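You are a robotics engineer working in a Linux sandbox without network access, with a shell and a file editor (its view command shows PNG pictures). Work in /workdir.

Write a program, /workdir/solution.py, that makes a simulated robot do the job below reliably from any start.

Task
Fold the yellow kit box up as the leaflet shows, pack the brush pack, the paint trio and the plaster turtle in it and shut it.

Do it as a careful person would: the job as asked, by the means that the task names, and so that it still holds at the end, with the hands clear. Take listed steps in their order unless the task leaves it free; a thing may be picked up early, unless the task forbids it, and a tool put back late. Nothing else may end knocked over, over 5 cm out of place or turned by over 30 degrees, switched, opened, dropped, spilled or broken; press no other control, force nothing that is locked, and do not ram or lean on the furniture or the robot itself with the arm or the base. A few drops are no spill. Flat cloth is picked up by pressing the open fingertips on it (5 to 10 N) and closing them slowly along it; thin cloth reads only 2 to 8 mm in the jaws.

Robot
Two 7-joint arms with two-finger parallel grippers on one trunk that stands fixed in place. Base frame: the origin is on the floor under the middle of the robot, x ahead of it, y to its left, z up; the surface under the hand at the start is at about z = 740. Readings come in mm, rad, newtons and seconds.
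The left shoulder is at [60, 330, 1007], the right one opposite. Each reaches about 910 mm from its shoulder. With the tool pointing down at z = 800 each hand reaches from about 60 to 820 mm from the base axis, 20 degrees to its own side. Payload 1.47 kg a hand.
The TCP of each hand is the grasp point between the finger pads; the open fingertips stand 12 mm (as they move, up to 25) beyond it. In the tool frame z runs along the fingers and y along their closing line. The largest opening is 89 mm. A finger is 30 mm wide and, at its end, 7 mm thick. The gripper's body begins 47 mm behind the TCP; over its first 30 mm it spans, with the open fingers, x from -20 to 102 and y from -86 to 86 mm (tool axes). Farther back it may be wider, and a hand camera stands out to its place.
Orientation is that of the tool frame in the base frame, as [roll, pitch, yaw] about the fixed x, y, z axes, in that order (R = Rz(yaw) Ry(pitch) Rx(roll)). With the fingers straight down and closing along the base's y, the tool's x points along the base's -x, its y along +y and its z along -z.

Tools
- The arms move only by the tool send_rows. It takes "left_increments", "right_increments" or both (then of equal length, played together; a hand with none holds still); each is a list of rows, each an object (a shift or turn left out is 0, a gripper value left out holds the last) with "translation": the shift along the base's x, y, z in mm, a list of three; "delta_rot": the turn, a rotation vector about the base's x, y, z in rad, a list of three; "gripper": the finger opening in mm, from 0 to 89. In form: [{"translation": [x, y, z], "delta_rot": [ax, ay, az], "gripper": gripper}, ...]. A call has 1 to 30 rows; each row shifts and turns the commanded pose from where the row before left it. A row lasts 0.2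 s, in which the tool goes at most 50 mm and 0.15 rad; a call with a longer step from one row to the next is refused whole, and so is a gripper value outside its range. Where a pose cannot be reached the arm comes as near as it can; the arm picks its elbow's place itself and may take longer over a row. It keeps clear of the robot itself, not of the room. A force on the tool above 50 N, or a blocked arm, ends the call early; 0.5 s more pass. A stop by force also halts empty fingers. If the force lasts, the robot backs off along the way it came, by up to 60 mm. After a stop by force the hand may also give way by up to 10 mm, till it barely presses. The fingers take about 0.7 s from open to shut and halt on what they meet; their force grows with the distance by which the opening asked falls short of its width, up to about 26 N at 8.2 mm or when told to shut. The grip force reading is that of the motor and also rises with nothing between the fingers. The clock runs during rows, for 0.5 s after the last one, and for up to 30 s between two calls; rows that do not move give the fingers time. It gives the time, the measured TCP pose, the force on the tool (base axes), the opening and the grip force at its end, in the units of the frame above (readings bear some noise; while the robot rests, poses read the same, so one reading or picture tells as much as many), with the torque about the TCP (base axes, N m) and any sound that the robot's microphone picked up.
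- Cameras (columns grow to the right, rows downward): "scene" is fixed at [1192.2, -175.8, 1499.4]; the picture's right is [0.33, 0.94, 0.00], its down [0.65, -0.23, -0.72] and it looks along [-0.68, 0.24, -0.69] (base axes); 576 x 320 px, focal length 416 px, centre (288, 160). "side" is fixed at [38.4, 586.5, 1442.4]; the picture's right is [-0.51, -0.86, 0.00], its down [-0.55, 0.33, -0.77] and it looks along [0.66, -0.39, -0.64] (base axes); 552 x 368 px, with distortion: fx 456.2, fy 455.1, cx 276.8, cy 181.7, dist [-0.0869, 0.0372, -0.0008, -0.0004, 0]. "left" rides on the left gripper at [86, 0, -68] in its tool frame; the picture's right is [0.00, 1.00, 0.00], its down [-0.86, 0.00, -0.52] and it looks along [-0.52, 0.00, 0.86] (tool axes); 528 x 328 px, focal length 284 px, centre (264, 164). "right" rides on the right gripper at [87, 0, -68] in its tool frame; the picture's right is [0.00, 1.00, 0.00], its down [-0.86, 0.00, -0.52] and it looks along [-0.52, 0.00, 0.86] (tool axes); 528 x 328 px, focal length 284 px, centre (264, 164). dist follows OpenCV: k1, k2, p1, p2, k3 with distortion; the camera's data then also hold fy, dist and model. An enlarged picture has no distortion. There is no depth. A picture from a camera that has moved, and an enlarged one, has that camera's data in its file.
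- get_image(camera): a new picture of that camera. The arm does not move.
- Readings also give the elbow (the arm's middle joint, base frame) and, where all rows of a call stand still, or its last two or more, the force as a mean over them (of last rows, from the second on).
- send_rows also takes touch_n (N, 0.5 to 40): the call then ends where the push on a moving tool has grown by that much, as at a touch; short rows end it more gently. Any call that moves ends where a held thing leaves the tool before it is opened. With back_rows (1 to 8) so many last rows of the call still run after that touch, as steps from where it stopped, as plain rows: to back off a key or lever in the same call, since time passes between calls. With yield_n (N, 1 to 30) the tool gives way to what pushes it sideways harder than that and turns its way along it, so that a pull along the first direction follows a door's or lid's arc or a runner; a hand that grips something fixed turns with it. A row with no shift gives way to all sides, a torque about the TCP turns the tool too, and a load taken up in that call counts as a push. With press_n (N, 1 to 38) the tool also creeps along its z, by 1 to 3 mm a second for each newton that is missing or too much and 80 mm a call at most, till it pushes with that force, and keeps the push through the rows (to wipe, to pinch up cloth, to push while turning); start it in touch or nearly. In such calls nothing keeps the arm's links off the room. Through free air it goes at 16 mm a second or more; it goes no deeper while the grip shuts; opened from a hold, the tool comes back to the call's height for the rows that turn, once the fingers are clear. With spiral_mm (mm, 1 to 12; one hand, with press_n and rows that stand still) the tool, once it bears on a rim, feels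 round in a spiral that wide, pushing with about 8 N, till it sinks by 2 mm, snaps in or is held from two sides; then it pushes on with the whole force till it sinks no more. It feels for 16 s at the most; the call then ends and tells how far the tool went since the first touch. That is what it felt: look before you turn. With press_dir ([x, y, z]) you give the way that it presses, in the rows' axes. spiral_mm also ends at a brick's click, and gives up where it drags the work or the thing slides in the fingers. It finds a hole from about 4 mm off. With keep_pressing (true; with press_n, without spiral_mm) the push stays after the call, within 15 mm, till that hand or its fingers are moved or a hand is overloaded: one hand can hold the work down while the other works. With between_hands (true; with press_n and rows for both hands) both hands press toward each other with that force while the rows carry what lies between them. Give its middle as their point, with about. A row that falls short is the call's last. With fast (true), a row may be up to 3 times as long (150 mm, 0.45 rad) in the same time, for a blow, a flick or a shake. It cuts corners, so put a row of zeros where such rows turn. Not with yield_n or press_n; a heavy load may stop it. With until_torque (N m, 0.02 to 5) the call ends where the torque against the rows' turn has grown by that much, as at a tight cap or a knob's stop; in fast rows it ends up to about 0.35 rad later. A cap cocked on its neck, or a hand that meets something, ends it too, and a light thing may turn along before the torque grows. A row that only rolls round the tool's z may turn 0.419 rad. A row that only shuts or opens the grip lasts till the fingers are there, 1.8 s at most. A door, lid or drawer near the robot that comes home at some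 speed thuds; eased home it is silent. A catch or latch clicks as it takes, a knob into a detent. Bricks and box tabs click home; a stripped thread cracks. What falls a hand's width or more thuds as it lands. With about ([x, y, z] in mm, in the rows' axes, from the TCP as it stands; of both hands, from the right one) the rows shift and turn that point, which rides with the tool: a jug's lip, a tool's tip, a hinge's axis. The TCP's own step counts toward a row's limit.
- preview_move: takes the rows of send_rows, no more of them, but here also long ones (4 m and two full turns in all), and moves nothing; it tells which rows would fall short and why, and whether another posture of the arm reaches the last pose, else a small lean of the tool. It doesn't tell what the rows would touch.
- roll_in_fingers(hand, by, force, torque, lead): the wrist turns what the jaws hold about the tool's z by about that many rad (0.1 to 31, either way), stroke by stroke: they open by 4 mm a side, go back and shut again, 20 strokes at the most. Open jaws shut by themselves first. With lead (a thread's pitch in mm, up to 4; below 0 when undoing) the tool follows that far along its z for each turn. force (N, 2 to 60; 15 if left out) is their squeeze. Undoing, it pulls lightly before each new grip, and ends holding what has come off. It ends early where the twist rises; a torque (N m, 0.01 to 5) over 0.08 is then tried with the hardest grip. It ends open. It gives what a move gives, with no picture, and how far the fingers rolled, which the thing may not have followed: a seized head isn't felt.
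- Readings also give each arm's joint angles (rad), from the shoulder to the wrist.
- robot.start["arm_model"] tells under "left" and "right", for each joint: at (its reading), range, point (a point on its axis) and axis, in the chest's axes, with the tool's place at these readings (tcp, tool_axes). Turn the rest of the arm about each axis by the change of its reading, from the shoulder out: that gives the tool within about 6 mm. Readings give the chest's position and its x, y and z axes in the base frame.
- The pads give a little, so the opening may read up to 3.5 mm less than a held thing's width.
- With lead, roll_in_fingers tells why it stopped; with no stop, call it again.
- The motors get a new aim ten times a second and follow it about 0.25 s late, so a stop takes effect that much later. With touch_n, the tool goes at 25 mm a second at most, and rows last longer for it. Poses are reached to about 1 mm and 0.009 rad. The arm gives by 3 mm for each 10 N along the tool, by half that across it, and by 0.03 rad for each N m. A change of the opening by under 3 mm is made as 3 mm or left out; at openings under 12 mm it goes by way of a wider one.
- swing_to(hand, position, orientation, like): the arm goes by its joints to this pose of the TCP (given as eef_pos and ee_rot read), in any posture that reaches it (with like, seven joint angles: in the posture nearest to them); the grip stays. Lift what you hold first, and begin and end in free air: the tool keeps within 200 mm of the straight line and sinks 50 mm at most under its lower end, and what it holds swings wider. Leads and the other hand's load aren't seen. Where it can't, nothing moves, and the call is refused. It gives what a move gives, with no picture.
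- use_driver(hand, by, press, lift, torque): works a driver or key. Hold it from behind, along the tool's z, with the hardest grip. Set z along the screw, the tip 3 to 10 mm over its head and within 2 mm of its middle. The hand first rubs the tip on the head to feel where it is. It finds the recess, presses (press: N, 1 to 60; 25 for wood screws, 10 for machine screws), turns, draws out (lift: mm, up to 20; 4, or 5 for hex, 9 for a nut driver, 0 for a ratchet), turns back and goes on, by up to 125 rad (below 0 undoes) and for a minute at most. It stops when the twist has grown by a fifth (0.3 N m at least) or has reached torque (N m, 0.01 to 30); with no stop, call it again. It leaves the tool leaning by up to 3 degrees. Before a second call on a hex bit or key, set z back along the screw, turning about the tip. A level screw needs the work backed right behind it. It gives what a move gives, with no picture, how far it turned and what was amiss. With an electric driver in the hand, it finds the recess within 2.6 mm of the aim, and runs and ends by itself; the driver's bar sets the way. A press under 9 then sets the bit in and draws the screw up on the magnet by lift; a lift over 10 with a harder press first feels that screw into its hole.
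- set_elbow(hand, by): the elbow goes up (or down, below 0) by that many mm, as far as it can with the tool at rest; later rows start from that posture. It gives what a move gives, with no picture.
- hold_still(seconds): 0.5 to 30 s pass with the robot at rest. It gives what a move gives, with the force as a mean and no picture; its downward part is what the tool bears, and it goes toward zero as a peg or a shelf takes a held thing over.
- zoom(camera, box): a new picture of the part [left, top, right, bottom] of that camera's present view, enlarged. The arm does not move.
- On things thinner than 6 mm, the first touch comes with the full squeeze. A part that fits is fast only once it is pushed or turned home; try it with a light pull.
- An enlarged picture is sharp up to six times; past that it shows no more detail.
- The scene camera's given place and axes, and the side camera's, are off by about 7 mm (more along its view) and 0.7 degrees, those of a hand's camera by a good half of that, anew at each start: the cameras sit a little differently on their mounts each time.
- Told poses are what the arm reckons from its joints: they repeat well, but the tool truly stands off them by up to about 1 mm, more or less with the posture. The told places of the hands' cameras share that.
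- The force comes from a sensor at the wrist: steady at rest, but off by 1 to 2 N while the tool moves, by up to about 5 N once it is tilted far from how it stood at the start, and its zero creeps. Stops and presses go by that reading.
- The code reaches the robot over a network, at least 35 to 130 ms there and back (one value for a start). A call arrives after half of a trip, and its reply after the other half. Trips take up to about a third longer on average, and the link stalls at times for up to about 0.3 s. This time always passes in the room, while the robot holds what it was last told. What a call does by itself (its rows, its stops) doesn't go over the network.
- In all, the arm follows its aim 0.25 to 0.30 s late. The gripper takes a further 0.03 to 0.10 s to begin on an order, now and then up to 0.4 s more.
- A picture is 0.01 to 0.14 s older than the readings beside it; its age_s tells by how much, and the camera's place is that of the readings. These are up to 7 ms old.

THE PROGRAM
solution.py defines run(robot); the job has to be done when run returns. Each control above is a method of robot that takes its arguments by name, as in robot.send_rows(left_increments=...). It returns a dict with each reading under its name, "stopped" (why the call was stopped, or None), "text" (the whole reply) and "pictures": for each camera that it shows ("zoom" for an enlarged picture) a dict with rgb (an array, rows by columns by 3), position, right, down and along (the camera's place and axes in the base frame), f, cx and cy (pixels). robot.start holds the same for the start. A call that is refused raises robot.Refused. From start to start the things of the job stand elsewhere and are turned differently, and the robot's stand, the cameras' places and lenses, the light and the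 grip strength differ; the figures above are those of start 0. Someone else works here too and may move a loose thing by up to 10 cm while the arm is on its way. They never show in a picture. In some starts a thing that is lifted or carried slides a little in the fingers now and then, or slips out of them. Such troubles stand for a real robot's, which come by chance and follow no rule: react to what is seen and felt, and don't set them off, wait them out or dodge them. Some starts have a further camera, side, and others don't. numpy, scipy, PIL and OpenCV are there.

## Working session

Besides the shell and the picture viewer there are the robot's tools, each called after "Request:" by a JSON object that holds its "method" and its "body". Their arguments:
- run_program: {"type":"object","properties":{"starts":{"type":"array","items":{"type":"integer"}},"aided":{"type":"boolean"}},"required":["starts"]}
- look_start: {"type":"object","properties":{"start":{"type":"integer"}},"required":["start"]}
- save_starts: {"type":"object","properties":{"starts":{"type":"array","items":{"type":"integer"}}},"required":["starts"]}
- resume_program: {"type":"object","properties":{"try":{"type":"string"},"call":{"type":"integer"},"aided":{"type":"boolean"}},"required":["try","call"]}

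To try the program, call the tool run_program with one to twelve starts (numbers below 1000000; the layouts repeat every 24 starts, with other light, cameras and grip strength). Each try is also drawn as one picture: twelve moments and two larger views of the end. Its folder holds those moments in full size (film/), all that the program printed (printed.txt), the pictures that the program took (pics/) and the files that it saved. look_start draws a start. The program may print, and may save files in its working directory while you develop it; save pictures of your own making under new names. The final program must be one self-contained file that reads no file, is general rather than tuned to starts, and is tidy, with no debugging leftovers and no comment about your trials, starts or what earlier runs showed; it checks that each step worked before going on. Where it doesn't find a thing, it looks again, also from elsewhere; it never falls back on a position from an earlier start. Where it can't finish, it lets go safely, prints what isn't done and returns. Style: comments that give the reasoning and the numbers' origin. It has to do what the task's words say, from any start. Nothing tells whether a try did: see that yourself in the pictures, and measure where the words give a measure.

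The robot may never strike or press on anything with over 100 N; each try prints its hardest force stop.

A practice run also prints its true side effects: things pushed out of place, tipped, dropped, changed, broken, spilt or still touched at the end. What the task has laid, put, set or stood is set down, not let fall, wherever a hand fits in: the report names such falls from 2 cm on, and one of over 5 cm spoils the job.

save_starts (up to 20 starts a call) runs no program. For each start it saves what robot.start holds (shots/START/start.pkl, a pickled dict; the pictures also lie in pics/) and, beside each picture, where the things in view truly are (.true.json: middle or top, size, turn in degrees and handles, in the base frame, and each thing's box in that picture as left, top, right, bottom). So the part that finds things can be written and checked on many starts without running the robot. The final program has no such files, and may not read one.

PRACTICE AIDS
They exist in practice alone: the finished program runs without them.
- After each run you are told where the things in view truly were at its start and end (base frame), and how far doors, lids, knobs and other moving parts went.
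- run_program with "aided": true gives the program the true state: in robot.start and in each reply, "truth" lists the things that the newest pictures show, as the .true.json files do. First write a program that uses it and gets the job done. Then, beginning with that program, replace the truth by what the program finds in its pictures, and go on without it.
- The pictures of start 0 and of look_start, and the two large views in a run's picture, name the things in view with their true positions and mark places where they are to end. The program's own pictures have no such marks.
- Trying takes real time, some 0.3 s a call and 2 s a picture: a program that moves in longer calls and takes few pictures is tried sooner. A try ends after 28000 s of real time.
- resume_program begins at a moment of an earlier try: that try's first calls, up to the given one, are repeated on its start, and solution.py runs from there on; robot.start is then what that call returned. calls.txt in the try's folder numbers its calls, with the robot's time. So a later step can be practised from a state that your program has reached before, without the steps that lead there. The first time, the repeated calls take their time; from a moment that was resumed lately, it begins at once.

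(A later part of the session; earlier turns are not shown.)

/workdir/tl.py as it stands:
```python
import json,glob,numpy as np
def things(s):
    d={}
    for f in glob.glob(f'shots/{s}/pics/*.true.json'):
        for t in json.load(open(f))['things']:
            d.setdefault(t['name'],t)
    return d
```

View /workdir/runs/003_start0/film.png

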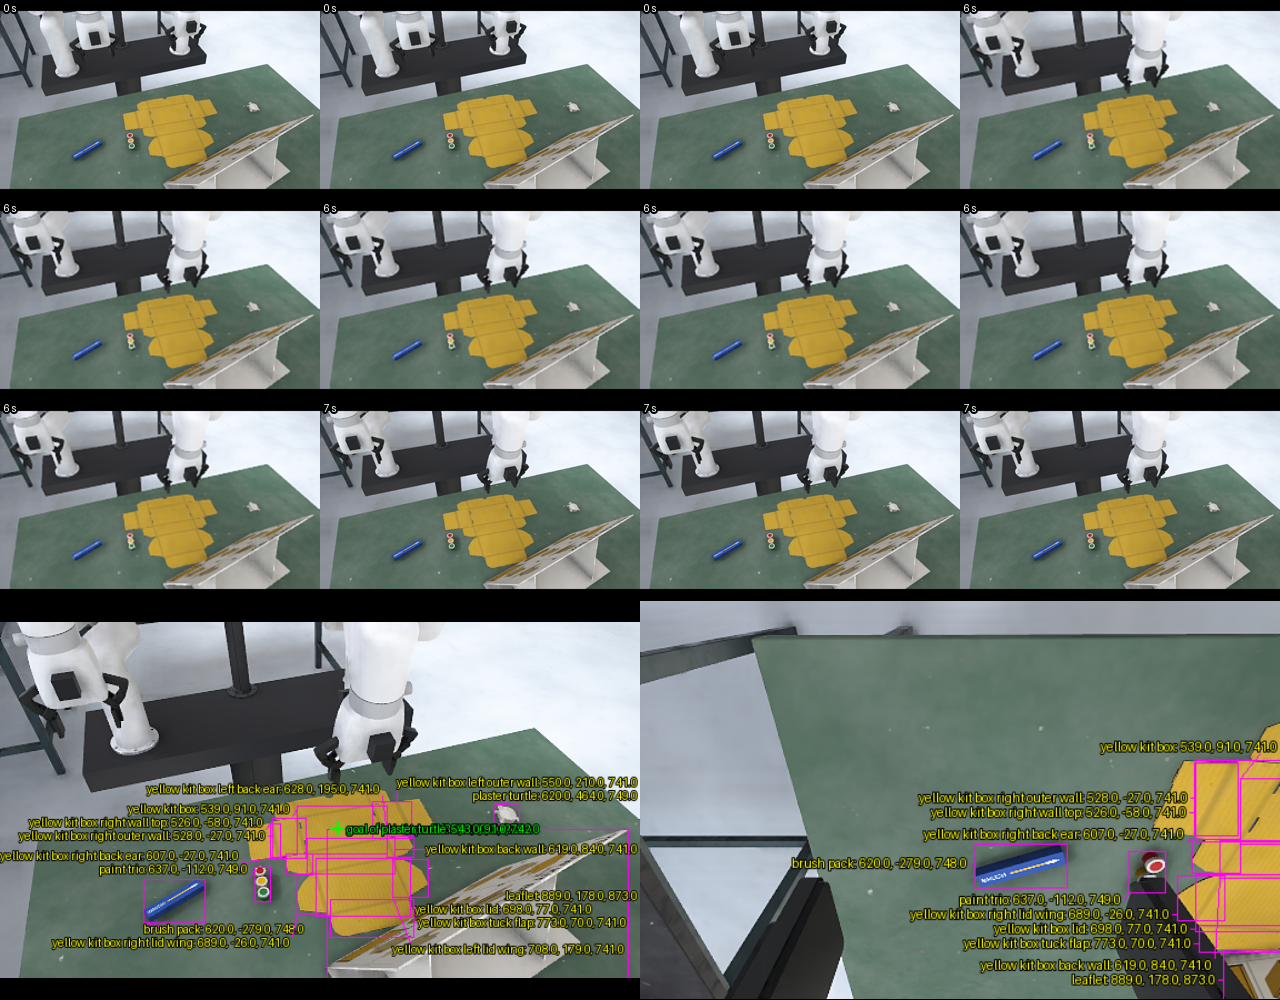

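```bash
cd /workdir; python3 -c "
import cv2,numpy as np
P='runs/003_start0/pics/'
ims=[cv2.resize(cv2.imread(P+f),(828,520),interpolation=cv2.INTER_CUBIC) for f in ['001_zoom.png','004_left.png','006_zoom.png','011_zoom.png']]
cv2.imwrite('v/a.png',np.vstack([np.hstack(ims[:2]),np.hstack(ims[2:])]))
"
```

```text
(no output)
```

View /workdir/v/a.png

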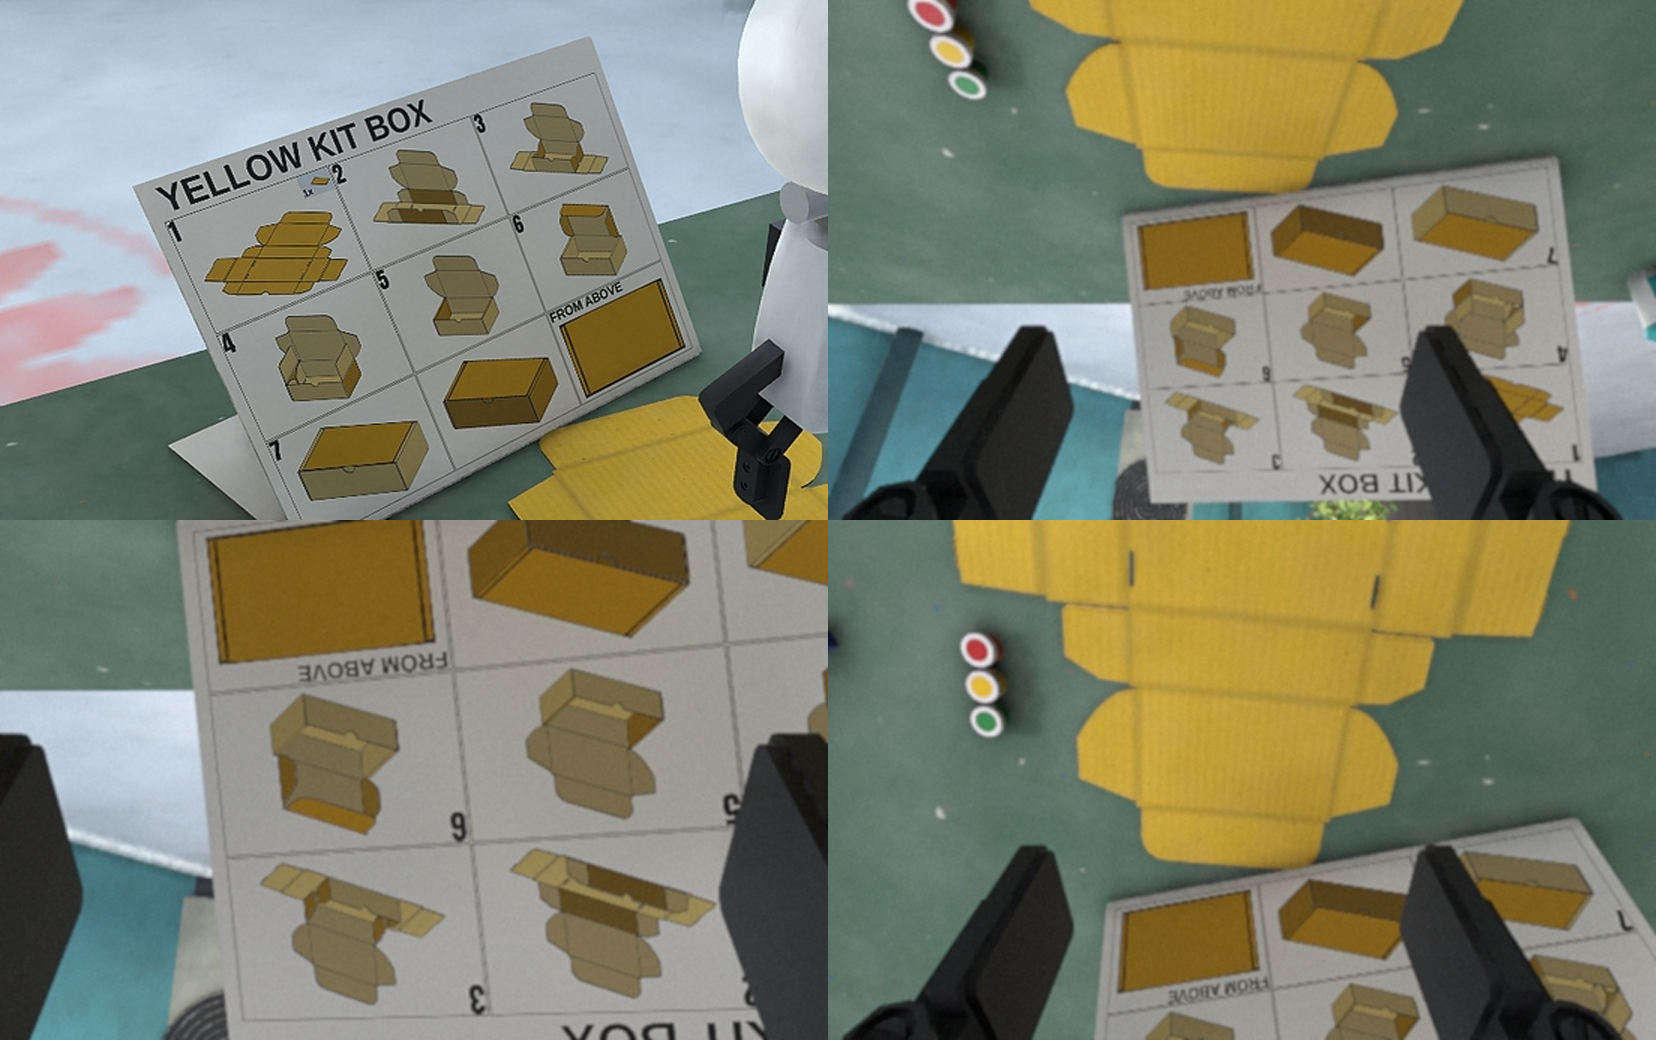

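```bash
cd /workdir; cat > solution.py <<'E'
import numpy as np, cv2, json, pickle
from scipy.spatial.transform import Rotation as Rot
def pose(r,h): return np.array(r[h+'_eef_pos'],float), Rot.from_euler('xyz',r[h+'_ee_rot'])
def run(robot):
    r=robot.start
    def go(h,p,R,g=None):
        nonlocal r
        p0,R0=pose(r,h)
        d=np.array(p)-p0; w=(R*R0.inv()).as_rotvec()
        n=int(max(np.linalg.norm(d)/45,np.linalg.norm(w)/.14))+1
        rows=[dict(translation=(d/n).tolist(),delta_rot=(w/n).tolist()) for i in range(n)]
        if g is not None:
            for x in rows: x['gripper']=g
        r=robot.send_rows(**{h+'_increments':rows})
        print(r['stopped'],pose(r,h)[0])
    D=Rot.from_euler('xyz',[np.pi,0,np.pi])
    for b in ([200,75,275,125],[245,60,320,110],[150,110,225,160],[200,100,275,150],[245,85,320,135]):
        robot.zoom(camera='side',box=b)
    go('right',[400,-350,1026],D)
    T=Rot.from_euler('y',0.54)*D
    go('left',[560,90,1000],T)
    a=robot.get_image(camera='left'); print(a['pictures']['left']['position'],a['pictures']['left']['along'])
    for x in (0,132,264):
        for y in (0,82,164):
            robot.zoom(camera='left',box=[x,y,x+264,y+164])
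    go('left',[620,90,900],D)
    for x in (0,132,264):
        for y in (0,82,164):
            robot.zoom(camera='left',box=[x,y,x+264,y+164])
E
```

```text
(no output)
```

Request:
{"method": "run_program", "body": {"starts": [0]}}

```text
start 0: the program ran to its end; ended at 8 s after 27 calls; force stops 0; side effects: none; picture: runs/004_start0/film.png
truly, at the start (base frame, mm): yellow kit box middle [539.0, 91.0, 741.0], turned -95.0 degrees; brush pack middle [620.0, -279.0, 748.0], turned 111.0 degrees; yellow kit box inside top [543.0, 91.0, 742.0], turned -95.0 degrees; paint trio middle [637.0, -112.0, 749.0], turned 174.0 degrees; plaster turtle middle [620.0, 464.0, 749.0], turned 172.0 degrees; yellow kit box left front ear middle [472.0, 209.0, 741.0], turned to -0.0 degrees (shut 90.0, open 0.0); yellow kit box front wall middle [460.0, 98.0, 741.0], turned to 0.0 degrees (shut 90.0, open 0.0); yellow kit box left outer wall middle [550.0, 210.0, 741.0], turned to 0.0 degrees (shut 90.0, open 0.0); yellow kit box left wall top middle [553.0, 240.0, 741.0], turned to -0.0 degrees (shut 90.0, open 0.0); yellow kit box left inner wall middle [556.0, 269.0, 741.0], turned to -0.0 degrees (shut 90.0, open 0.0); yellow kit box right inner wall middle [523.0, -87.0, 741.0], turned to -0.0 degrees (shut 90.0, open 0.0); yellow kit box right wall top middle [526.0, -58.0, 741.0], turned to -0.0 degrees (shut 90.0, open 0.0); yellow kit box right front ear middle [451.0, -12.0, 741.0], turned to -0.0 degrees (shut 90.0, open 0.0); yellow kit box right outer wall middle [528.0, -27.0, 741.0], turned to 0.0 degrees (shut 90.0, open 0.0); yellow kit box left back ear middle [628.0, 195.0, 741.0], turned to 0.0 degrees (shut 90.0, open 0.0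); yellow kit box back wall middle [619.0, 84.0, 741.0], turned to 0.0 degrees (shut 90.0, open 0.0)
truly, at the end (base frame, mm): yellow kit box middle [539.0, 91.0, 741.0], turned -95.0 degrees; brush pack middle [620.0, -279.0, 748.0], turned 111.0 degrees; yellow kit box inside top [543.0, 91.0, 742.0], turned -95.0 degrees; paint trio middle [637.0, -112.0, 749.0], turned 174.0 degrees; plaster turtle middle [620.0, 464.0, 749.0], turned 172.0 degrees; yellow kit box back wall middle [619.0, 84.0, 741.0], turned to 0.0 degrees (shut 90.0, open 0.0); yellow kit box lid middle [698.0, 77.0, 741.0], turned to -0.0 degrees (shut 90.0, open 0.0); yellow kit box left back ear middle [628.0, 195.0, 741.0], turned to 0.0 degrees (shut 90.0, open 0.0); yellow kit box right back ear middle [607.0, -27.0, 741.0], turned to 0.0 degrees (shut 90.0, open 0.0); yellow kit box left lid wing middle [708.0, 179.0, 741.0], turned to 0.0 degrees (shut 90.0, open 0.0); yellow kit box right lid wing middle [689.0, -26.0, 741.0], turned to 0.0 degrees (shut 90.0, open 0.0); yellow kit box left outer wall middle [550.0, 210.0, 741.0], turned to 0.0 degrees (shut 90.0, open 0.0); yellow kit box right outer wall middle [528.0, -27.0, 741.0], turned to 0.0 degrees (shut 90.0, open 0.0); yellow kit box tuck flap middle [773.0, 70.0, 741.0], turned to -0.0 degrees (shut 90.0, open 0.0); yellow kit box front wall middle [460.0, 98.0, 741.0], turned to 0.0 degrees (shut 90.0, open 0.0); yellow kit box left wall top middle [553.0, 240.0, 741.0], turned to -0.0 degrees (shut 90.0, open 0.0)
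truly, parts that move: yellow kit box left front ear turns from 90 (shut) to 0 (open) degrees: -0 at the start, -0 to -0 on the way, -0 at the end; yellow kit box front wall turns from 90 (shut) to 0 (open) degrees: 0 at the start, 0 to 0 on the way, 0 at the end; yellow kit box left outer wall turns from 90 (shut) to 0 (open) degrees: 0 at the start, 0 to 0 on the way, 0 at the end; yellow kit box left wall top turns from 90 (shut) to 0 (open) degrees: -0 at the start, -0 to -0 on the way, -0 at the end; yellow kit box left inner wall turns from 90 (shut) to 0 (open) degrees: -0 at the start, -0 to -0 on the way, -0 at the end; yellow kit box right inner wall turns from 90 (shut) to 0 (open) degrees: -0 at the start, -0 to -0 on the way, -0 at the end; yellow kit box right wall top turns from 90 (shut) to 0 (open) degrees: -0 at the start, -0 to -0 on the way, -0 at the end; yellow kit box right front ear turns from 90 (shut) to 0 (open) degrees: -0 at the start, -0 to -0 on the way, -0 at the end
None [ 399.8 -348.4 1026. ]
None [558.6  89.3 997.9]
[ 519.2   91.3 1102.2] [ 0.0049 -0.0035 -1.    ]
None [620.4  90.7 901.2]
```

```bash
cd /workdir; ls runs/004_start0/pics/ | grep png | tr '\n' ' '; cat > ortho.py <<'E'
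import cv2,numpy as np,json
def load(f):
    c=json.load(open(f.replace('.png','.json'))); c={k:(np.array(v) if isinstance(v,list) else v) for k,v in c.items()}
    c['rgb']=cv2.imread(f)[:,:,::-1]; return c
def proj(c,P):
    d=P-c['position']; z=d@c['along']
    x=(d@c['right'])/z; y=(d@c['down'])/z
    if 'dist' in c:
        k1,k2,p1,p2,k3=c['dist']; r2=x*x+y*y; k=1+k1*r2+k2*r2*r2+k3*r2**3
        x,y=x*k+2*p1*x*y+p2*(r2+2*x*x),y*k+p1*(r2+2*y*y)+2*p2*x*y
    return c['cx']+c['f']*x, c['cy']+c.get('fy',c['f'])*y
def ortho(cs,c0,ang,u,v,res,z=741.8):
    U,V=np.meshgrid(np.arange(u[0],u[1],res),np.arange(v[1],v[0],-res))
    ev=np.array([np.cos(ang),np.sin(ang)]); eu=np.array([ev[1],-ev[0]])
    P=np.dstack([c0[0]+U*eu[0]+V*ev[0],c0[1]+U*eu[1]+V*ev[1],np.full_like(U,z)])
    acc=np.zeros(U.shape+(3,)); w=np.zeros(U.shape)
    for c in cs:
        x,y=proj(c,P); h,wd=c['rgb'].shape[:2]
        im=cv2.remap(np.ascontiguousarray(c['rgb']),(x-.5).astype('f4'),(y-.5).astype('f4'),cv2.INTER_CUBIC)
        m=((x>1)&(x<wd-1)&(y>1)&(y<h-1))*1.
        acc+=im*m[...,None]; w+=m
    return (acc/np.maximum(w,1e-6)[...,None]).astype('u1')
E
python3 -c "
from ortho import *
P='runs/004_start0/pics/'
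ims=[cv2.resize(cv2.imread(P+f'00{i}_zoom.png'),(690,460),interpolation=cv2.INTER_CUBIC) for i in range(1,6)]
ims.append(ims[0]*0)
cv2.imwrite('v/a.png',np.vstack([np.hstack(ims[:2]),np.hstack(ims[2:4]),np.hstack(ims[4:])]))
cs=[load(P+f'{i:03d}_zoom.png') for i in range(9,18)]
o=ortho(cs,(539.4,91),np.radians(-5),(-230,230),(-130,290),0.33333)
o=o[:,:,::-1].copy()
for u in range(-200,201,50): cv2.line(o,((u+230)*3,0),((u+230)*3,12),(255,255,255),1); cv2.putText(o,str(u),((u+230)*3+2,24),0,.45,(255,255,255))
for v in range(-100,281,50): cv2.line(o,(0,(290-v)*3),(12,(290-v)*3),(255,255,255),1); cv2.putText(o,str(v),(14,(290-v)*3),0,.45,(255,255,255))
cv2.imwrite('v/b.png',o)
"
```

```text
000_left.png 000_right.png 000_scene.png 000_side.png 001_zoom.png 002_zoom.png 003_zoom.png 004_zoom.png 005_zoom.png 008_left.png 009_zoom.png 010_zoom.png 012_zoom.png 013_zoom.png 014_zoom.png 015_zoom.png 016_zoom.png 017_zoom.png 018_zoom.png 020_zoom.png 021_zoom.png 022_zoom.png 023_zoom.png 024_zoom.png 025_zoom.png 026_zoom.png 027_zoom.png 028_zoom.png Traceback (most recent call last):
  File "<string>", line 7, in <module>
    cs=[load(P+f'{i:03d}_zoom.png') for i in range(9,18)]
        ~~~~^^^^^^^^^^^^^^^^^^^^^^^
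  File "/workdir/ortho.py", line 3, in load
    c=json.load(open(f.replace('.png','.json'))); c={k:(np.array(v) if isinstance(v,list) else v) for k,v in c.items()}
                ~~~~^^^^^^^^^^^^^^^^^^^^^^^^^^^
FileNotFoundError: [Errno 2] No such file or directory: 'runs/004_start0/pics/011_zoom.json'
```

View /workdir/v/a.png

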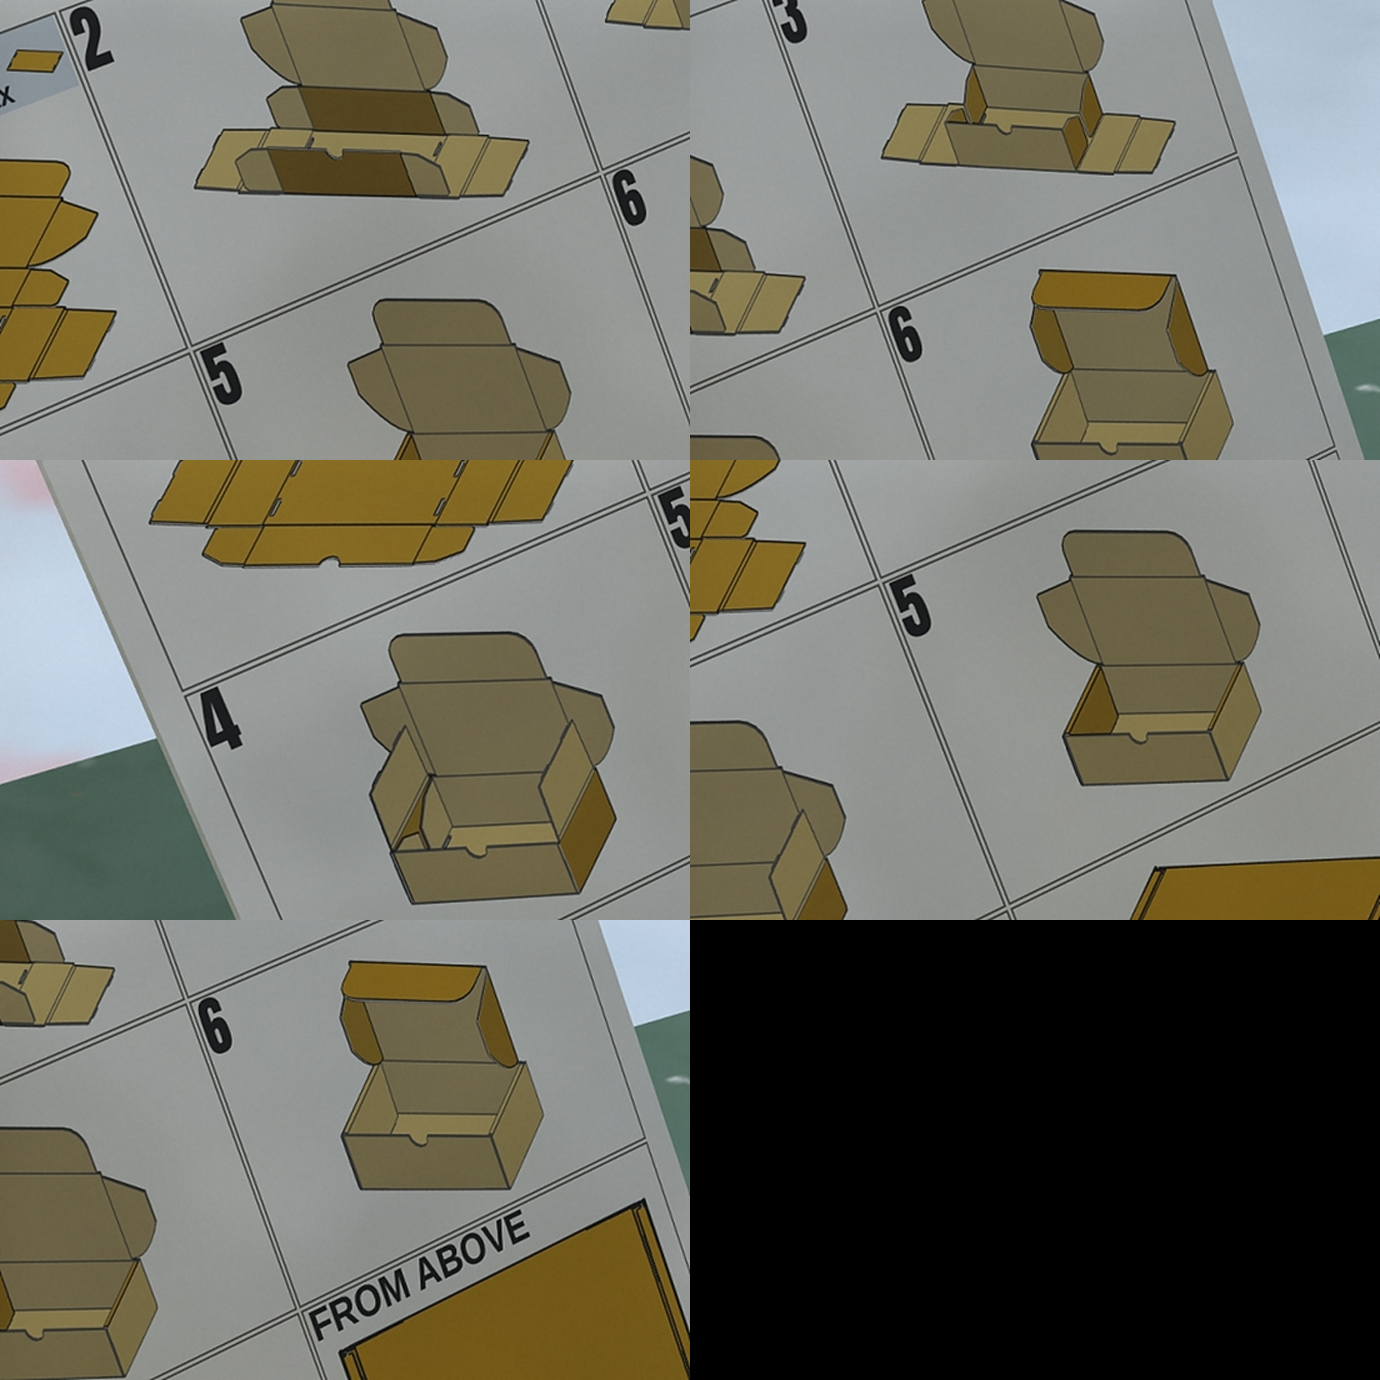

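View /workdir/v/b.png

```text
The path /workdir/v/b.png does not exist. Please provide a valid path.
```

```bash
cd /workdir; python3 -c "
from ortho import *
P='runs/004_start0/pics/'
cs=[load(P+f'{i:03d}_zoom.png') for i in [9,10,12,13,14,15,16,17,18]]
o=ortho(cs,(539.4,91),np.radians(-5),(-230,230),(-130,290),1/3)
o=o[:,:,::-1].copy()
for u in range(-200,201,50): cv2.line(o,((u+230)*3,0),((u+230)*3,12),(255,255,255),1); cv2.putText(o,str(u),((u+230)*3+2,24),0,.45,(255,255,255))
for v in range(-100,281,50): cv2.line(o,(0,(290-v)*3),(12,(290-v)*3),(255,255,255),1); cv2.putText(o,str(v),(14,(290-v)*3),0,.45,(255,255,255))
cv2.imwrite('v/b.png',o)
"
python3 - <<'E'
from tl import *
import collections
acc=collections.defaultdict(list)
for s in range(24):
    d=things(s); b=d['yellow kit box']
    # fit frame
    pts={k:v for k,v in d.items() if 'pivot' in v}
    a=np.radians(b['yaw']); eu=np.array([np.cos(a),np.sin(a)]); ev=np.array([-eu[1],eu[0]])
    c=np.array(b['centre'][:2])
    f=lambda p:[(np.array(p[:2])-c)@eu,(np.array(p[:2])-c)@ev,p[2]]
    for k,v in d.items():
        if 'pivot' in v:
            acc[k+' pivot'].append(f(v['pivot'])); acc[k+' centre'].append(f(v['centre']))
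            if 'handles' in v: acc[k+' handle'].append(f(v['handles'][0]))
        if 'top' in v: acc[k].append(f(v['top']))
for k in sorted(acc): print(k[15:],len(acc[k]),np.round(np.mean(acc[k],0),1),np.round(np.std(acc[k],0),1))
E
```

```text
back wall centre 19 [ -0.   80.1 741. ] [0.6 0.4 0. ]
back wall pivot 19 [  0.   52.1 741. ] [0.4 0.5 0. ]
front wall centre 17 [  0.  -79.7 741. ] [0.3 0.4 0. ]
front wall pivot 17 [-1.00e-01 -5.20e+01  7.41e+02] [0.3 0.4 0. ]
inside 24 [ -0.   4. 742.] [0.3 0.4 0. ]
left back ear centre 17 [-111.    78.4  741. ] [0.6 0.7 0. ]
left back ear handle 17 [-128.4   74.6  741. ] [0.6 0.7 0. ]
left back ear pivot 17 [-88.4  80.6 741. ] [0.7 0.6 0. ]
left front ear centre 17 [-111.1  -78.3  741. ] [0.5 0.7 0. ]
left front ear handle 17 [-128.4  -74.4  741. ] [0.5 0.8 0. ]
left front ear pivot 17 [-88.6 -80.3 741. ] [0.5 0.6 0. ]
left inner wall centre 12 [-1.792e+02  1.000e-01  7.410e+02] [0.3 1.1 0. ]
left inner wall handle 12 [-199.1    0.   741. ] [0.5 1.2 0. ]
left inner wall pivot 12 [-1.517e+02  1.000e-01  7.410e+02] [0.4 0.9 0. ]
left lid wing centre 15 [-102.9  160.4  741. ] [1.  0.7 0. ]
left lid wing handle 15 [-122.4  170.9  741. ] [0.9 0.6 0. ]
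left lid wing pivot 15 [-82.5 158.1 741. ] [0.9 0.6 0. ]
left outer wall centre 13 [-1.192e+02 -1.000e-01  7.410e+02] [0.3 0.8 0. ]
left outer wall pivot 13 [-9.08e+01  1.00e-01  7.41e+02] [0.3 0.7 0. ]
left wall top centre 15 [-1.494e+02  1.000e-01  7.410e+02] [0.4 1.  0. ]
left wall top pivot 15 [-1.468e+02  1.000e-01  7.410e+02] [0.4 0.9 0. ]
lid centre 15 [-1.000e-01  1.591e+02  7.410e+02] [0.9 0.4 0. ]
lid pivot 15 [ -0.  108.2 741. ] [0.7 0.4 0. ]
right back ear centre 17 [111.1  78.3 741. ] [0.4 0.6 0. ]
right back ear handle 17 [128.4  74.5 741. ] [0.5 0.7 0. ]
right back ear pivot 17 [ 88.4  80.5 741. ] [0.6 0.5 0. ]
right front ear centre 19 [110.9 -78.2 741. ] [0.4 0.7 0. ]
right front ear handle 19 [128.5 -74.4 741. ] [0.4 0.8 0. ]
right front ear pivot 19 [ 88.5 -80.5 741. ] [0.4 0.6 0. ]
right inner wall centre 19 [179.1   0.  741. ] [0.4 0.9 0. ]
right inner wall handle 19 [199.1  -0.  741. ] [0.4 0.9 0. ]
right inner wall pivot 19 [151.6   0.  741. ] [0.5 0.8 0. ]
right lid wing centre 16 [103.4 160.3 741. ] [0.7 0.7 0. ]
right lid wing handle 16 [122.8 171.  741. ] [0.9 0.7 0. ]
right lid wing pivot 16 [ 82.6 158.1 741. ] [0.7 0.6 0. ]
right outer wall centre 20 [119.  -0. 741.] [0.4 0.8 0. ]
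right outer wall pivot 20 [9.09e+01 1.00e-01 7.41e+02] [0.4 0.6 0. ]
right wall top centre 19 [1.492e+02 1.000e-01 7.410e+02] [0.4 0.8 0. ]
right wall top pivot 19 [ 1.469e+02 -1.000e-01  7.410e+02] [0.4 0.7 0. ]
tuck flap centre 14 [1.000e-01 2.348e+02 7.410e+02] [1.2 0.4 0. ]
tuck flap handle 14 [1.000e-01 2.516e+02 7.410e+02] [1.4 0.3 0. ]
tuck flap pivot 14 [1.000e-01 2.096e+02 7.410e+02] [1.1 0.3 0. ]
```

View /workdir/v/b.png

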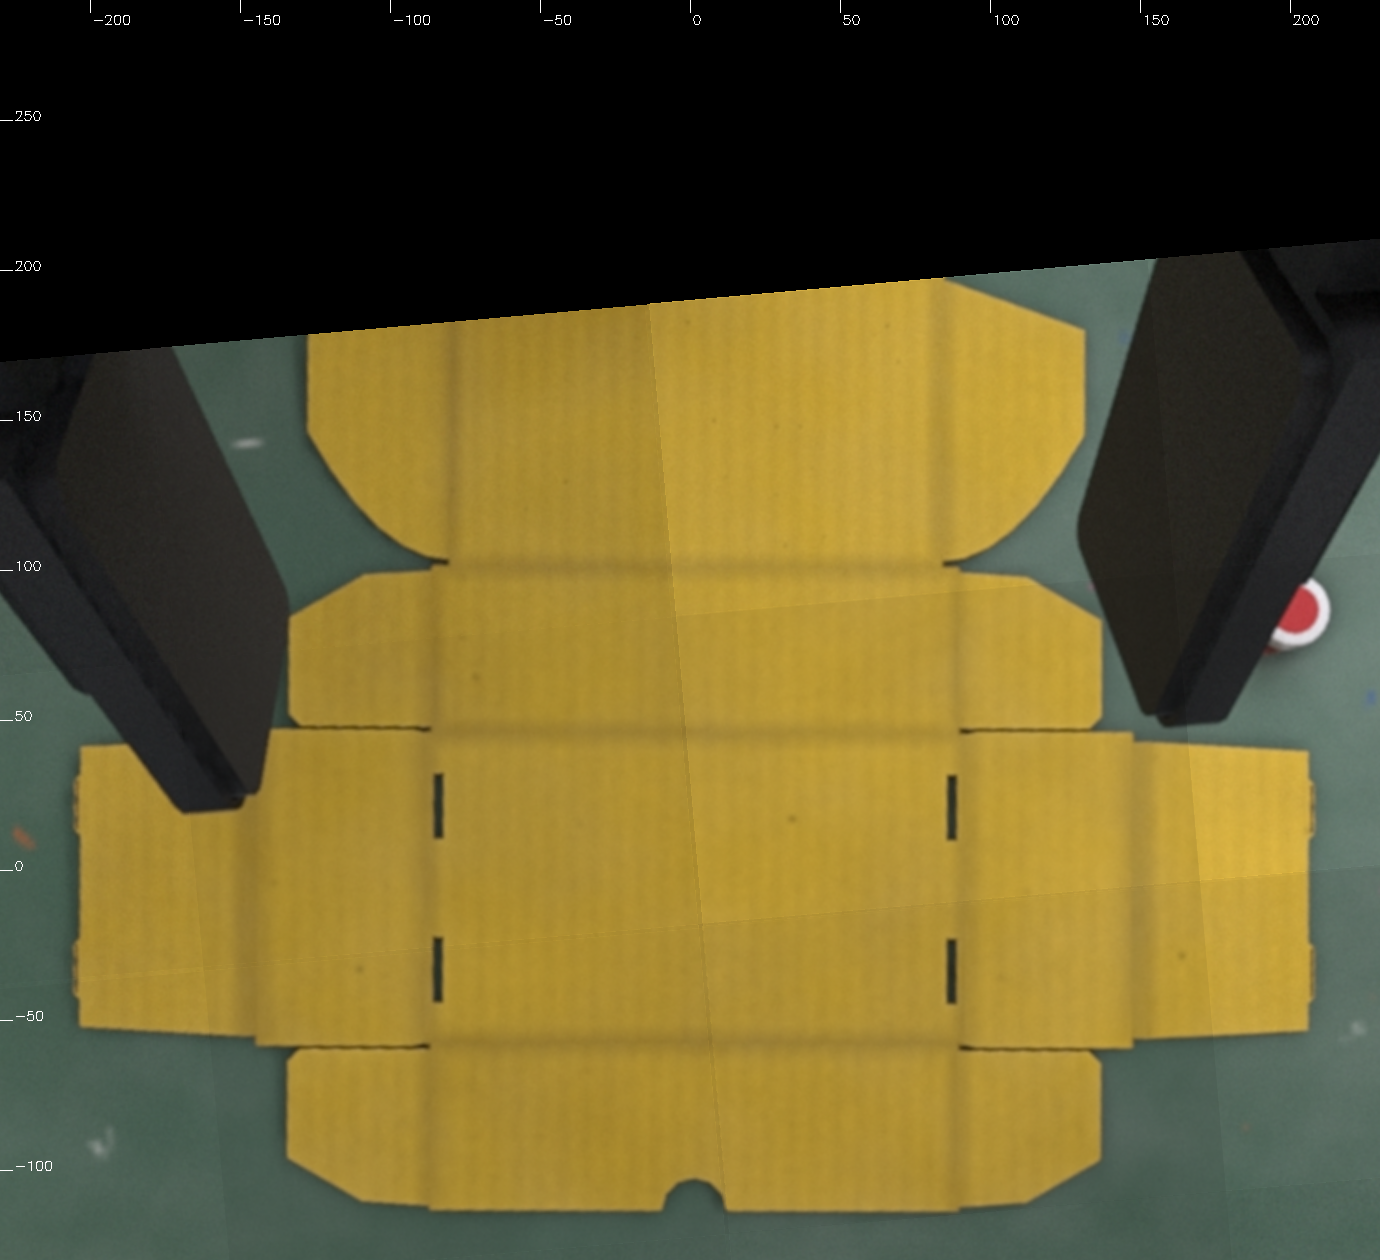

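```bash
cd /workdir
cat > lib.py <<'E'
import numpy as np, cv2, json, pickle
from scipy.spatial.transform import Rotation as Rot, Slerp
np.set_printoptions(precision=1,suppress=True,linewidth=200)
A=np.array; rad=np.radians; deg=np.degrees
def unit(v): v=A(v,float); return v/np.linalg.norm(v)
def ori(z,x):
    z=unit(z); x=A(x,float); x=unit(x-z*(x@z)); return Rot.from_matrix(np.column_stack([x,np.cross(z,x),z]))
def tipz(g):
    return 12-42.039+np.sqrt(55**2-(g/2-9)**2)
SH={'left front ear':'LFe','right front ear':'RFe','left back ear':'LBe','right back ear':'RBe','front wall':'F','back wall':'B','left outer wall':'LO','left wall top':'LT','left inner wall':'LI','right outer wall':'RO','right wall top':'RT','right inner wall':'RI','lid':'Lid','left lid wing':'LW','right lid wing':'RW','tuck flap':'Tk'}
class Bot:
    def __init__(s,robot):
        s.robot=robot; s.r=robot.start; s.cmd={h:s.pose(h) for h in('left','right')}; s.g={h:s.r[h+'_grip_width'] for h in('left','right')}; s.n=0
    def pose(s,h): return A(s.r[h+'_eef_pos'],float),Rot.from_euler('xyz',s.r[h+'_ee_rot'])
    def F(s,h): return A(s.r[h+'_wrist_force'])
    def sync(s):
        for h in s.cmd: s.cmd[h]=s.pose(h)
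    def path(s,step=40,ang=.13,**kw):
        """left=[(p,R,g)..], right=[...] same length; p is TCP"""
        W={h:kw.pop(h) for h in('left','right') if h in kw}
        rows={h:[] for h in W}; cur={h:s.cmd[h] for h in W}
        for i in range(len(next(iter(W.values())))):
            D={}
            for h in W:
                p,R=W[h][i][:2]; D[h]=(A(p)-cur[h][0],(R*cur[h][1].inv()).as_rotvec()); cur[h]=(A(p,float),R)
            n=int(max(max(np.linalg.norm(d)/step,np.linalg.norm(w)/ang) for d,w in D.values()))+1
            for h in W:
                for k in range(n):
                    row=dict(translation=(D[h][0]/n).tolist(),delta_rot=(D[h][1]/n).tolist())
                    if len(W[h][i])>2 and W[h][i][2] is not None: row['gripper']=s.g[h]=float(W[h][i][2])
                    rows[h].append(row)
        N=len(next(iter(rows.values())))
        for i in range(0,N,30):
            s.r=s.robot.send_rows(**{h+'_increments':rows[h][i:i+30] for h in W},**kw); s.n+=1
            bad=[k+': '+str(s.r[k]) for k in s.r if 'reach' in k]
            if s.r['stopped'] or bad:
                if 'touch_n' not in kw or bad: print('STOP',s.r['stopped'],bad)
                for h in W: s.cmd[h]=s.pose(h)
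                return False
        for h in W: s.cmd[h]=cur[h]
        return True
    def look(s,cam):
        a=s.robot.get_image(camera=cam); s.n+=1; s.pic=a; return a
    def zoom(s,cam,box):
        a=s.robot.zoom(camera=cam,box=box); s.n+=1; s.pic=a; return a
    def zat(s,cam,P,w):
        c=s.robot.start['pictures'][cam] if cam in s.robot.start['pictures'] else s.look(cam)['pictures'][cam]
        d=A(P)-c['position']; z=d@c['along']; x=c['cx']+c['f']*(d@c['right'])/z; y=c['cy']+c['f']*(d@c['down'])/z
        a=w/2*c['f']/z; H,Wd=c['rgb'].shape[:2]; b=a*H/Wd
        x=np.clip(x,a,Wd-a); y=np.clip(y,b,H-b)
        return s.zoom(cam,[int(x-a),int(y-b),int(x+a),int(y+b)])
    def truth(s,r=None):
        t=(r or s.r).get('truth') or []
        if isinstance(t,dict): t=t['things']
        return {x['name'].replace('yellow kit box ',''):x for x in t}
    def ang(s,r=None):
        t=s.truth(r); b=t.get('yellow kit box')
        return ' '.join(f"{SH[k]}={t[k]['now']:.0f}" for k in SH if k in t and abs(t[k]['now'])>=1)+(f" box={b['centre']},{b['yaw']},{b['tilt']}" if b else '')
E
cat > mk.sh <<'E'
#!/bin/bash
cat "$@" > /workdir/solution.py; python3 -m py_compile /workdir/solution.py
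E
chmod +x mk.sh
cat > e1.py <<'E'
def run(robot):
    b=Bot(robot); Z=A([0,0,-1.])
    print(b.truth().keys())
    a=rad(-5); v=A([np.cos(a),np.sin(a),0]); u=A([v[1],-v[0],0]); c=A([539.4,91,740]); k=A([0,0,1.])
    P=lambda U,V,z: c+U*u+V*v+z*k
    # photos of the right gripper from the left camera
    RR=ori(Z,[-1,0,0])
    b.path(right=[([450,-150,900],ori(Z,[0,1,0]),0)],left=[([430,150,950],ori(Z,[0,1,0.001]) if 0 else ori(Z,[-1,0,0]),89)])
    print(b.pose('right')[0],b.pose('left')[0])
    b.path(right=[(b.cmd['right'][0],b.cmd['right'][1])]); print(b.pose('right')[0])
    b.path(right=[(b.cmd['right'][0],b.cmd['right'][1])]); print(b.pose('right')[0])
    b.zat('scene',[450,-150,930],200)
    b.path(right=[([450,-150,900],ori(Z,[1,0,0]),0)]); print(b.pose('right')[0])
    b.zat('scene',[450,-150,930],200)
    # left: turn camera via -y to +x
    b.path(right=[([400,-250,900],ori(Z,[0,1,0]),0)]*2+[([400,-250,900],ori(Z,[-1,0,0]),0)],left=[([450,150,950],ori(Z,[0,-1,0]),0),([500,150,950],ori(Z,[1,0,0]),0),([500,150,950],ori(Z,[1,0,0]),0)])
    RL=ori(Z*np.cos(.35)+u*np.sin(.35),-u)
    b.path(left=[([500,150,950],ori(Z,-u))])
    zl=RL.apply([0,0,1]); t=tipz(0)
    b.path(left=[(P(-65,25,25)-zl*t,RL)])
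    b.path(left=[(P(-65,25,-5)-zl*t,RL)],touch_n=6,step=3); print('left touch',b.pose('left')[0]+zl*t,b.F('left'),b.r['stopped'])
    # right: open, pad of the near finger at the front wall's edge
    R=ori(Z,-u)  
    b.path(right=[([380,-150,880],ori(Z,[-1,0,0]),0)])
    R=ori(Z,-v)
    b.path(right=[(P(50,-130,20+t),R,0)])
    b.path(right=[(P(50,-130,-5+t),R,0)],touch_n=2,step=2); p=b.pose('right')[0]; print('right touch',p,b.F('right'),b.r['stopped'])
    b.r=robot.hold_still(seconds=0.5); print(b.pose('right')[0],b.F('right'),b.F('left'))
    for i in range(6):
        b.path(right=[(b.cmd['right'][0]+k*.3,R)]); print(b.pose('right')[0],b.F('right'))
        if abs(b.F('right')[2])<0.4: break
    b.path(right=[(b.cmd['right'][0]+v*15,R)],touch_n=2,step=1); p=b.pose('right')[0]; print('edge',(p-c)@v,p,b.F('right'),b.F('left'),b.r['stopped'])
    b.zat('scene',P(0,-50,20),300); print(b.ang(b.pic))
    p0=b.cmd['right'][0]
    for th in (3,6,10,15,20,30):
        q=p0+v*55.5*(1-np.cos(rad(th)))+k*55.5*np.sin(rad(th))
        b.path(right=[(q,R)],step=2); print(th,b.F('right'),b.F('left'),b.ang())
    b.zat('scene',P(0,-50,20),300); print(b.ang(b.pic))
E
./mk.sh lib.py e1.py
```

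```text
(no output)
```

Request:
{"method": "run_program", "body": {"starts": [0], "aided": true}}

```text
start 0: the program ran to its end; ended at 42 s after 25 calls; force stops 0; side effects: none; picture: runs/005_start0/film.png
truly, at the start (base frame, mm): yellow kit box middle [539.0, 91.0, 741.0], turned -95.0 degrees; brush pack middle [620.0, -279.0, 748.0], turned 111.0 degrees; yellow kit box inside top [543.0, 91.0, 742.0], turned -95.0 degrees; paint trio middle [637.0, -112.0, 749.0], turned 174.0 degrees; plaster turtle middle [620.0, 464.0, 749.0], turned 172.0 degrees; yellow kit box left front ear middle [472.0, 209.0, 741.0], turned to -0.0 degrees (shut 90.0, open 0.0); yellow kit box front wall middle [460.0, 98.0, 741.0], turned to 0.0 degrees (shut 90.0, open 0.0); yellow kit box left outer wall middle [550.0, 210.0, 741.0], turned to 0.0 degrees (shut 90.0, open 0.0); yellow kit box left wall top middle [553.0, 240.0, 741.0], turned to -0.0 degrees (shut 90.0, open 0.0); yellow kit box left inner wall middle [556.0, 269.0, 741.0], turned to -0.0 degrees (shut 90.0, open 0.0); yellow kit box right inner wall middle [523.0, -87.0, 741.0], turned to -0.0 degrees (shut 90.0, open 0.0); yellow kit box right wall top middle [526.0, -58.0, 741.0], turned to -0.0 degrees (shut 90.0, open 0.0); yellow kit box right front ear middle [451.0, -12.0, 741.0], turned to -0.0 degrees (shut 90.0, open 0.0); yellow kit box right outer wall middle [528.0, -27.0, 741.0], turned to 0.0 degrees (shut 90.0, open 0.0); yellow kit box left back ear middle [628.0, 195.0, 741.0], turned to 0.0 degrees (shut 90.0, open 0.0); yellow kit box back wall middle [619.0, 84.0, 741.0], turned to 0.0 degrees (shut 90.0, open 0.0)
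truly, at the end (base frame, mm): yellow kit box middle [543.0, 91.0, 741.0], turned -95.0 degrees; brush pack middle [620.0, -279.0, 748.0], turned 111.0 degrees; yellow kit box inside top [546.0, 90.0, 742.0], turned -95.0 degrees; paint trio middle [637.0, -112.0, 749.0], turned 174.0 degrees; plaster turtle middle [620.0, 464.0, 749.0], turned 172.0 degrees; yellow kit box left outer wall middle [553.0, 209.0, 741.0], turned to 0.0 degrees (shut 90.0, open 0.0); yellow kit box left back ear middle [630.0, 194.0, 741.0], turned to 0.0 degrees (shut 90.0, open 0.0); yellow kit box front wall middle [463.0, 98.0, 741.0], turned to -0.0 degrees (shut 90.0, open 0.0); yellow kit box left wall top middle [556.0, 239.0, 741.0], turned to -0.0 degrees (shut 90.0, open 0.0); yellow kit box right front ear middle [455.0, -13.0, 741.0], turned to 0.0 degrees (shut 90.0, open 0.0); yellow kit box back wall middle [622.0, 84.0, 741.0], turned to 0.0 degrees (shut 90.0, open 0.0); yellow kit box left front ear middle [474.0, 208.0, 741.0], turned to 0.0 degrees (shut 90.0, open 0.0); yellow kit box left inner wall middle [559.0, 269.0, 741.0], turned to -0.0 degrees (shut 90.0, open 0.0); yellow kit box left lid wing middle [711.0, 179.0, 741.0], turned to 0.0 degrees (shut 90.0, open 0.0); yellow kit box right outer wall middle [532.0, -28.0, 741.0], turned to -0.0 degrees (shut 90.0, open 0.0); yellow kit box lid middle [701.0, 77.0, 741.0], turned to 0.0 degrees (shut 90.0, open 0.0)
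truly, parts that move: yellow kit box left front ear turns from 90 (shut) to 0 (open) degrees: -0 at the start, -0 to -0 on the way, 0 at the end; yellow kit box front wall turns from 90 (shut) to 0 (open) degrees: 0 at the start, 0 to 0 on the way, -0 at the end; yellow kit box left outer wall turns from 90 (shut) to 0 (open) degrees: 0 at the start, 0 to 0 on the way, 0 at the end; yellow kit box left wall top turns from 90 (shut) to 0 (open) degrees: -0 at the start, -0 to -0 on the way, -0 at the end; yellow kit box left inner wall turns from 90 (shut) to 0 (open) degrees: -0 at the start, -0 to -0 on the way, -0 at the end; yellow kit box right inner wall turns from 90 (shut) to 0 (open) degrees: -0 at the start, -0 to -0 on the way, -0 at the end; yellow kit box right wall top turns from 90 (shut) to 0 (open) degrees: -0 at the start, -0 to -0 on the way, -0 at the end; yellow kit box right front ear turns from 90 (shut) to 0 (open) degrees: -0 at the start, -0 to -0 on the way, 0 at the end
dict_keys(['yellow kit box', 'brush pack', 'inside', 'paint trio', 'plaster turtle', 'left front ear', 'front wall', 'left outer wall', 'left wall top', 'left inner wall', 'right inner wall', 'right wall top', 'right front ear', 'right outer wall', 'left back ear', 'back wall'])
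[ 450.6 -149.8  899.5] [430.6 149.9 951. ]
[ 450.7 -150.   899.9]
[ 450.7 -150.   899.9]
[ 450.3 -149.6  900. ]
left touch [569.5 154.  747.2] [-0.5  0.7  1.4] stopped in row 10 (left hand): the force on the tool changed by as much as was asked; the commanded pose now lies on the row's line, as far along as the tool got
right touch [407.   52.4 763.5] [-0.1 -0.2  0.5] stopped in row 13 (right hand): the force on the tool changed by as much as was asked; the commanded pose now lies on the row's line, as far along as the tool got
[406.9  52.5 763.5] [0.  0.  0.1] [-0.2  0.5  0.2]
[406.9  52.5 763.5] [-0.2  0.2  0.1]
edge -122.65816579133292 [412.8  51.3 763.6] [-0.2 -0.3  0.3] [-0.2  0.2  0.3] stopped in row 9 (right hand): the force on the tool changed by as much as was asked; the commanded pose now lies on the row's line, as far along as the tool got
 box=[543.0, 91.0, 741.0],-95.0,0
3 [ 0.2  0.1 -0.2] [0.  0.2 0.5]  box=[543.0, 91.0, 741.0],-95.0,0
6 [0.2 0.2 0. ] [0.  0.1 0.1]  box=[543.0, 91.0, 741.0],-95.0,0
10 [-0.1 -0.2 -0.2] [-0.2  0.3  0.4]  box=[543.0, 91.0, 741.0],-95.0,0
15 [-0.3 -0.1 -0.1] [-0.2  0.4  0.5]  box=[543.0, 91.0, 741.0],-95.0,0
20 [-0.2 -0.1 -0.2] [-0.2  0.2  0.6]  box=[543.0, 91.0, 741.0],-95.0,0
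30 [ 0.1 -0.2 -0.2] [-0.2  0.5  0. ]  box=[543.0, 91.0, 741.0],-95.0,0
 box=[543.0, 91.0, 741.0],-95.0,0
```

```bash
cd /workdir; cat > sheet.py <<'E'
import sys,glob,cv2,numpy as np,os
run=sorted(glob.glob('runs/*'),key=os.path.getmtime)[-1] if sys.argv[1]=='last' else glob.glob(f'runs/{sys.argv[1]}*')[0]
fs=[f for f in sorted(glob.glob(run+'/pics/*.png')) if not os.path.basename(f).startswith('000')]
cols=int(sys.argv[2]) if len(sys.argv)>2 else 3
if len(sys.argv)>3: fs=eval('fs['+sys.argv[3]+']') if ':' in sys.argv[3] else [fs[int(i)] for i in sys.argv[3].split(',')]
W=int(sys.argv[4]) if len(sys.argv)>4 else 520
ims=[]
for f in fs:
    im=cv2.imread(f); im=cv2.resize(im,(W,int(W*.6)),interpolation=cv2.INTER_AREA); cv2.putText(im,os.path.basename(f)[:-4],(4,14),0,.5,(0,0,255),1); ims.append(im)
while len(ims)%cols: ims.append(ims[0]*0)
cv2.imwrite('v/a.png',np.vstack([np.hstack(ims[i:i+cols]) for i in range(0,len(ims),cols)])); print(run,len(fs))
E
python3 sheet.py last 2 : 640
```

```text
runs/005_start0 4
```

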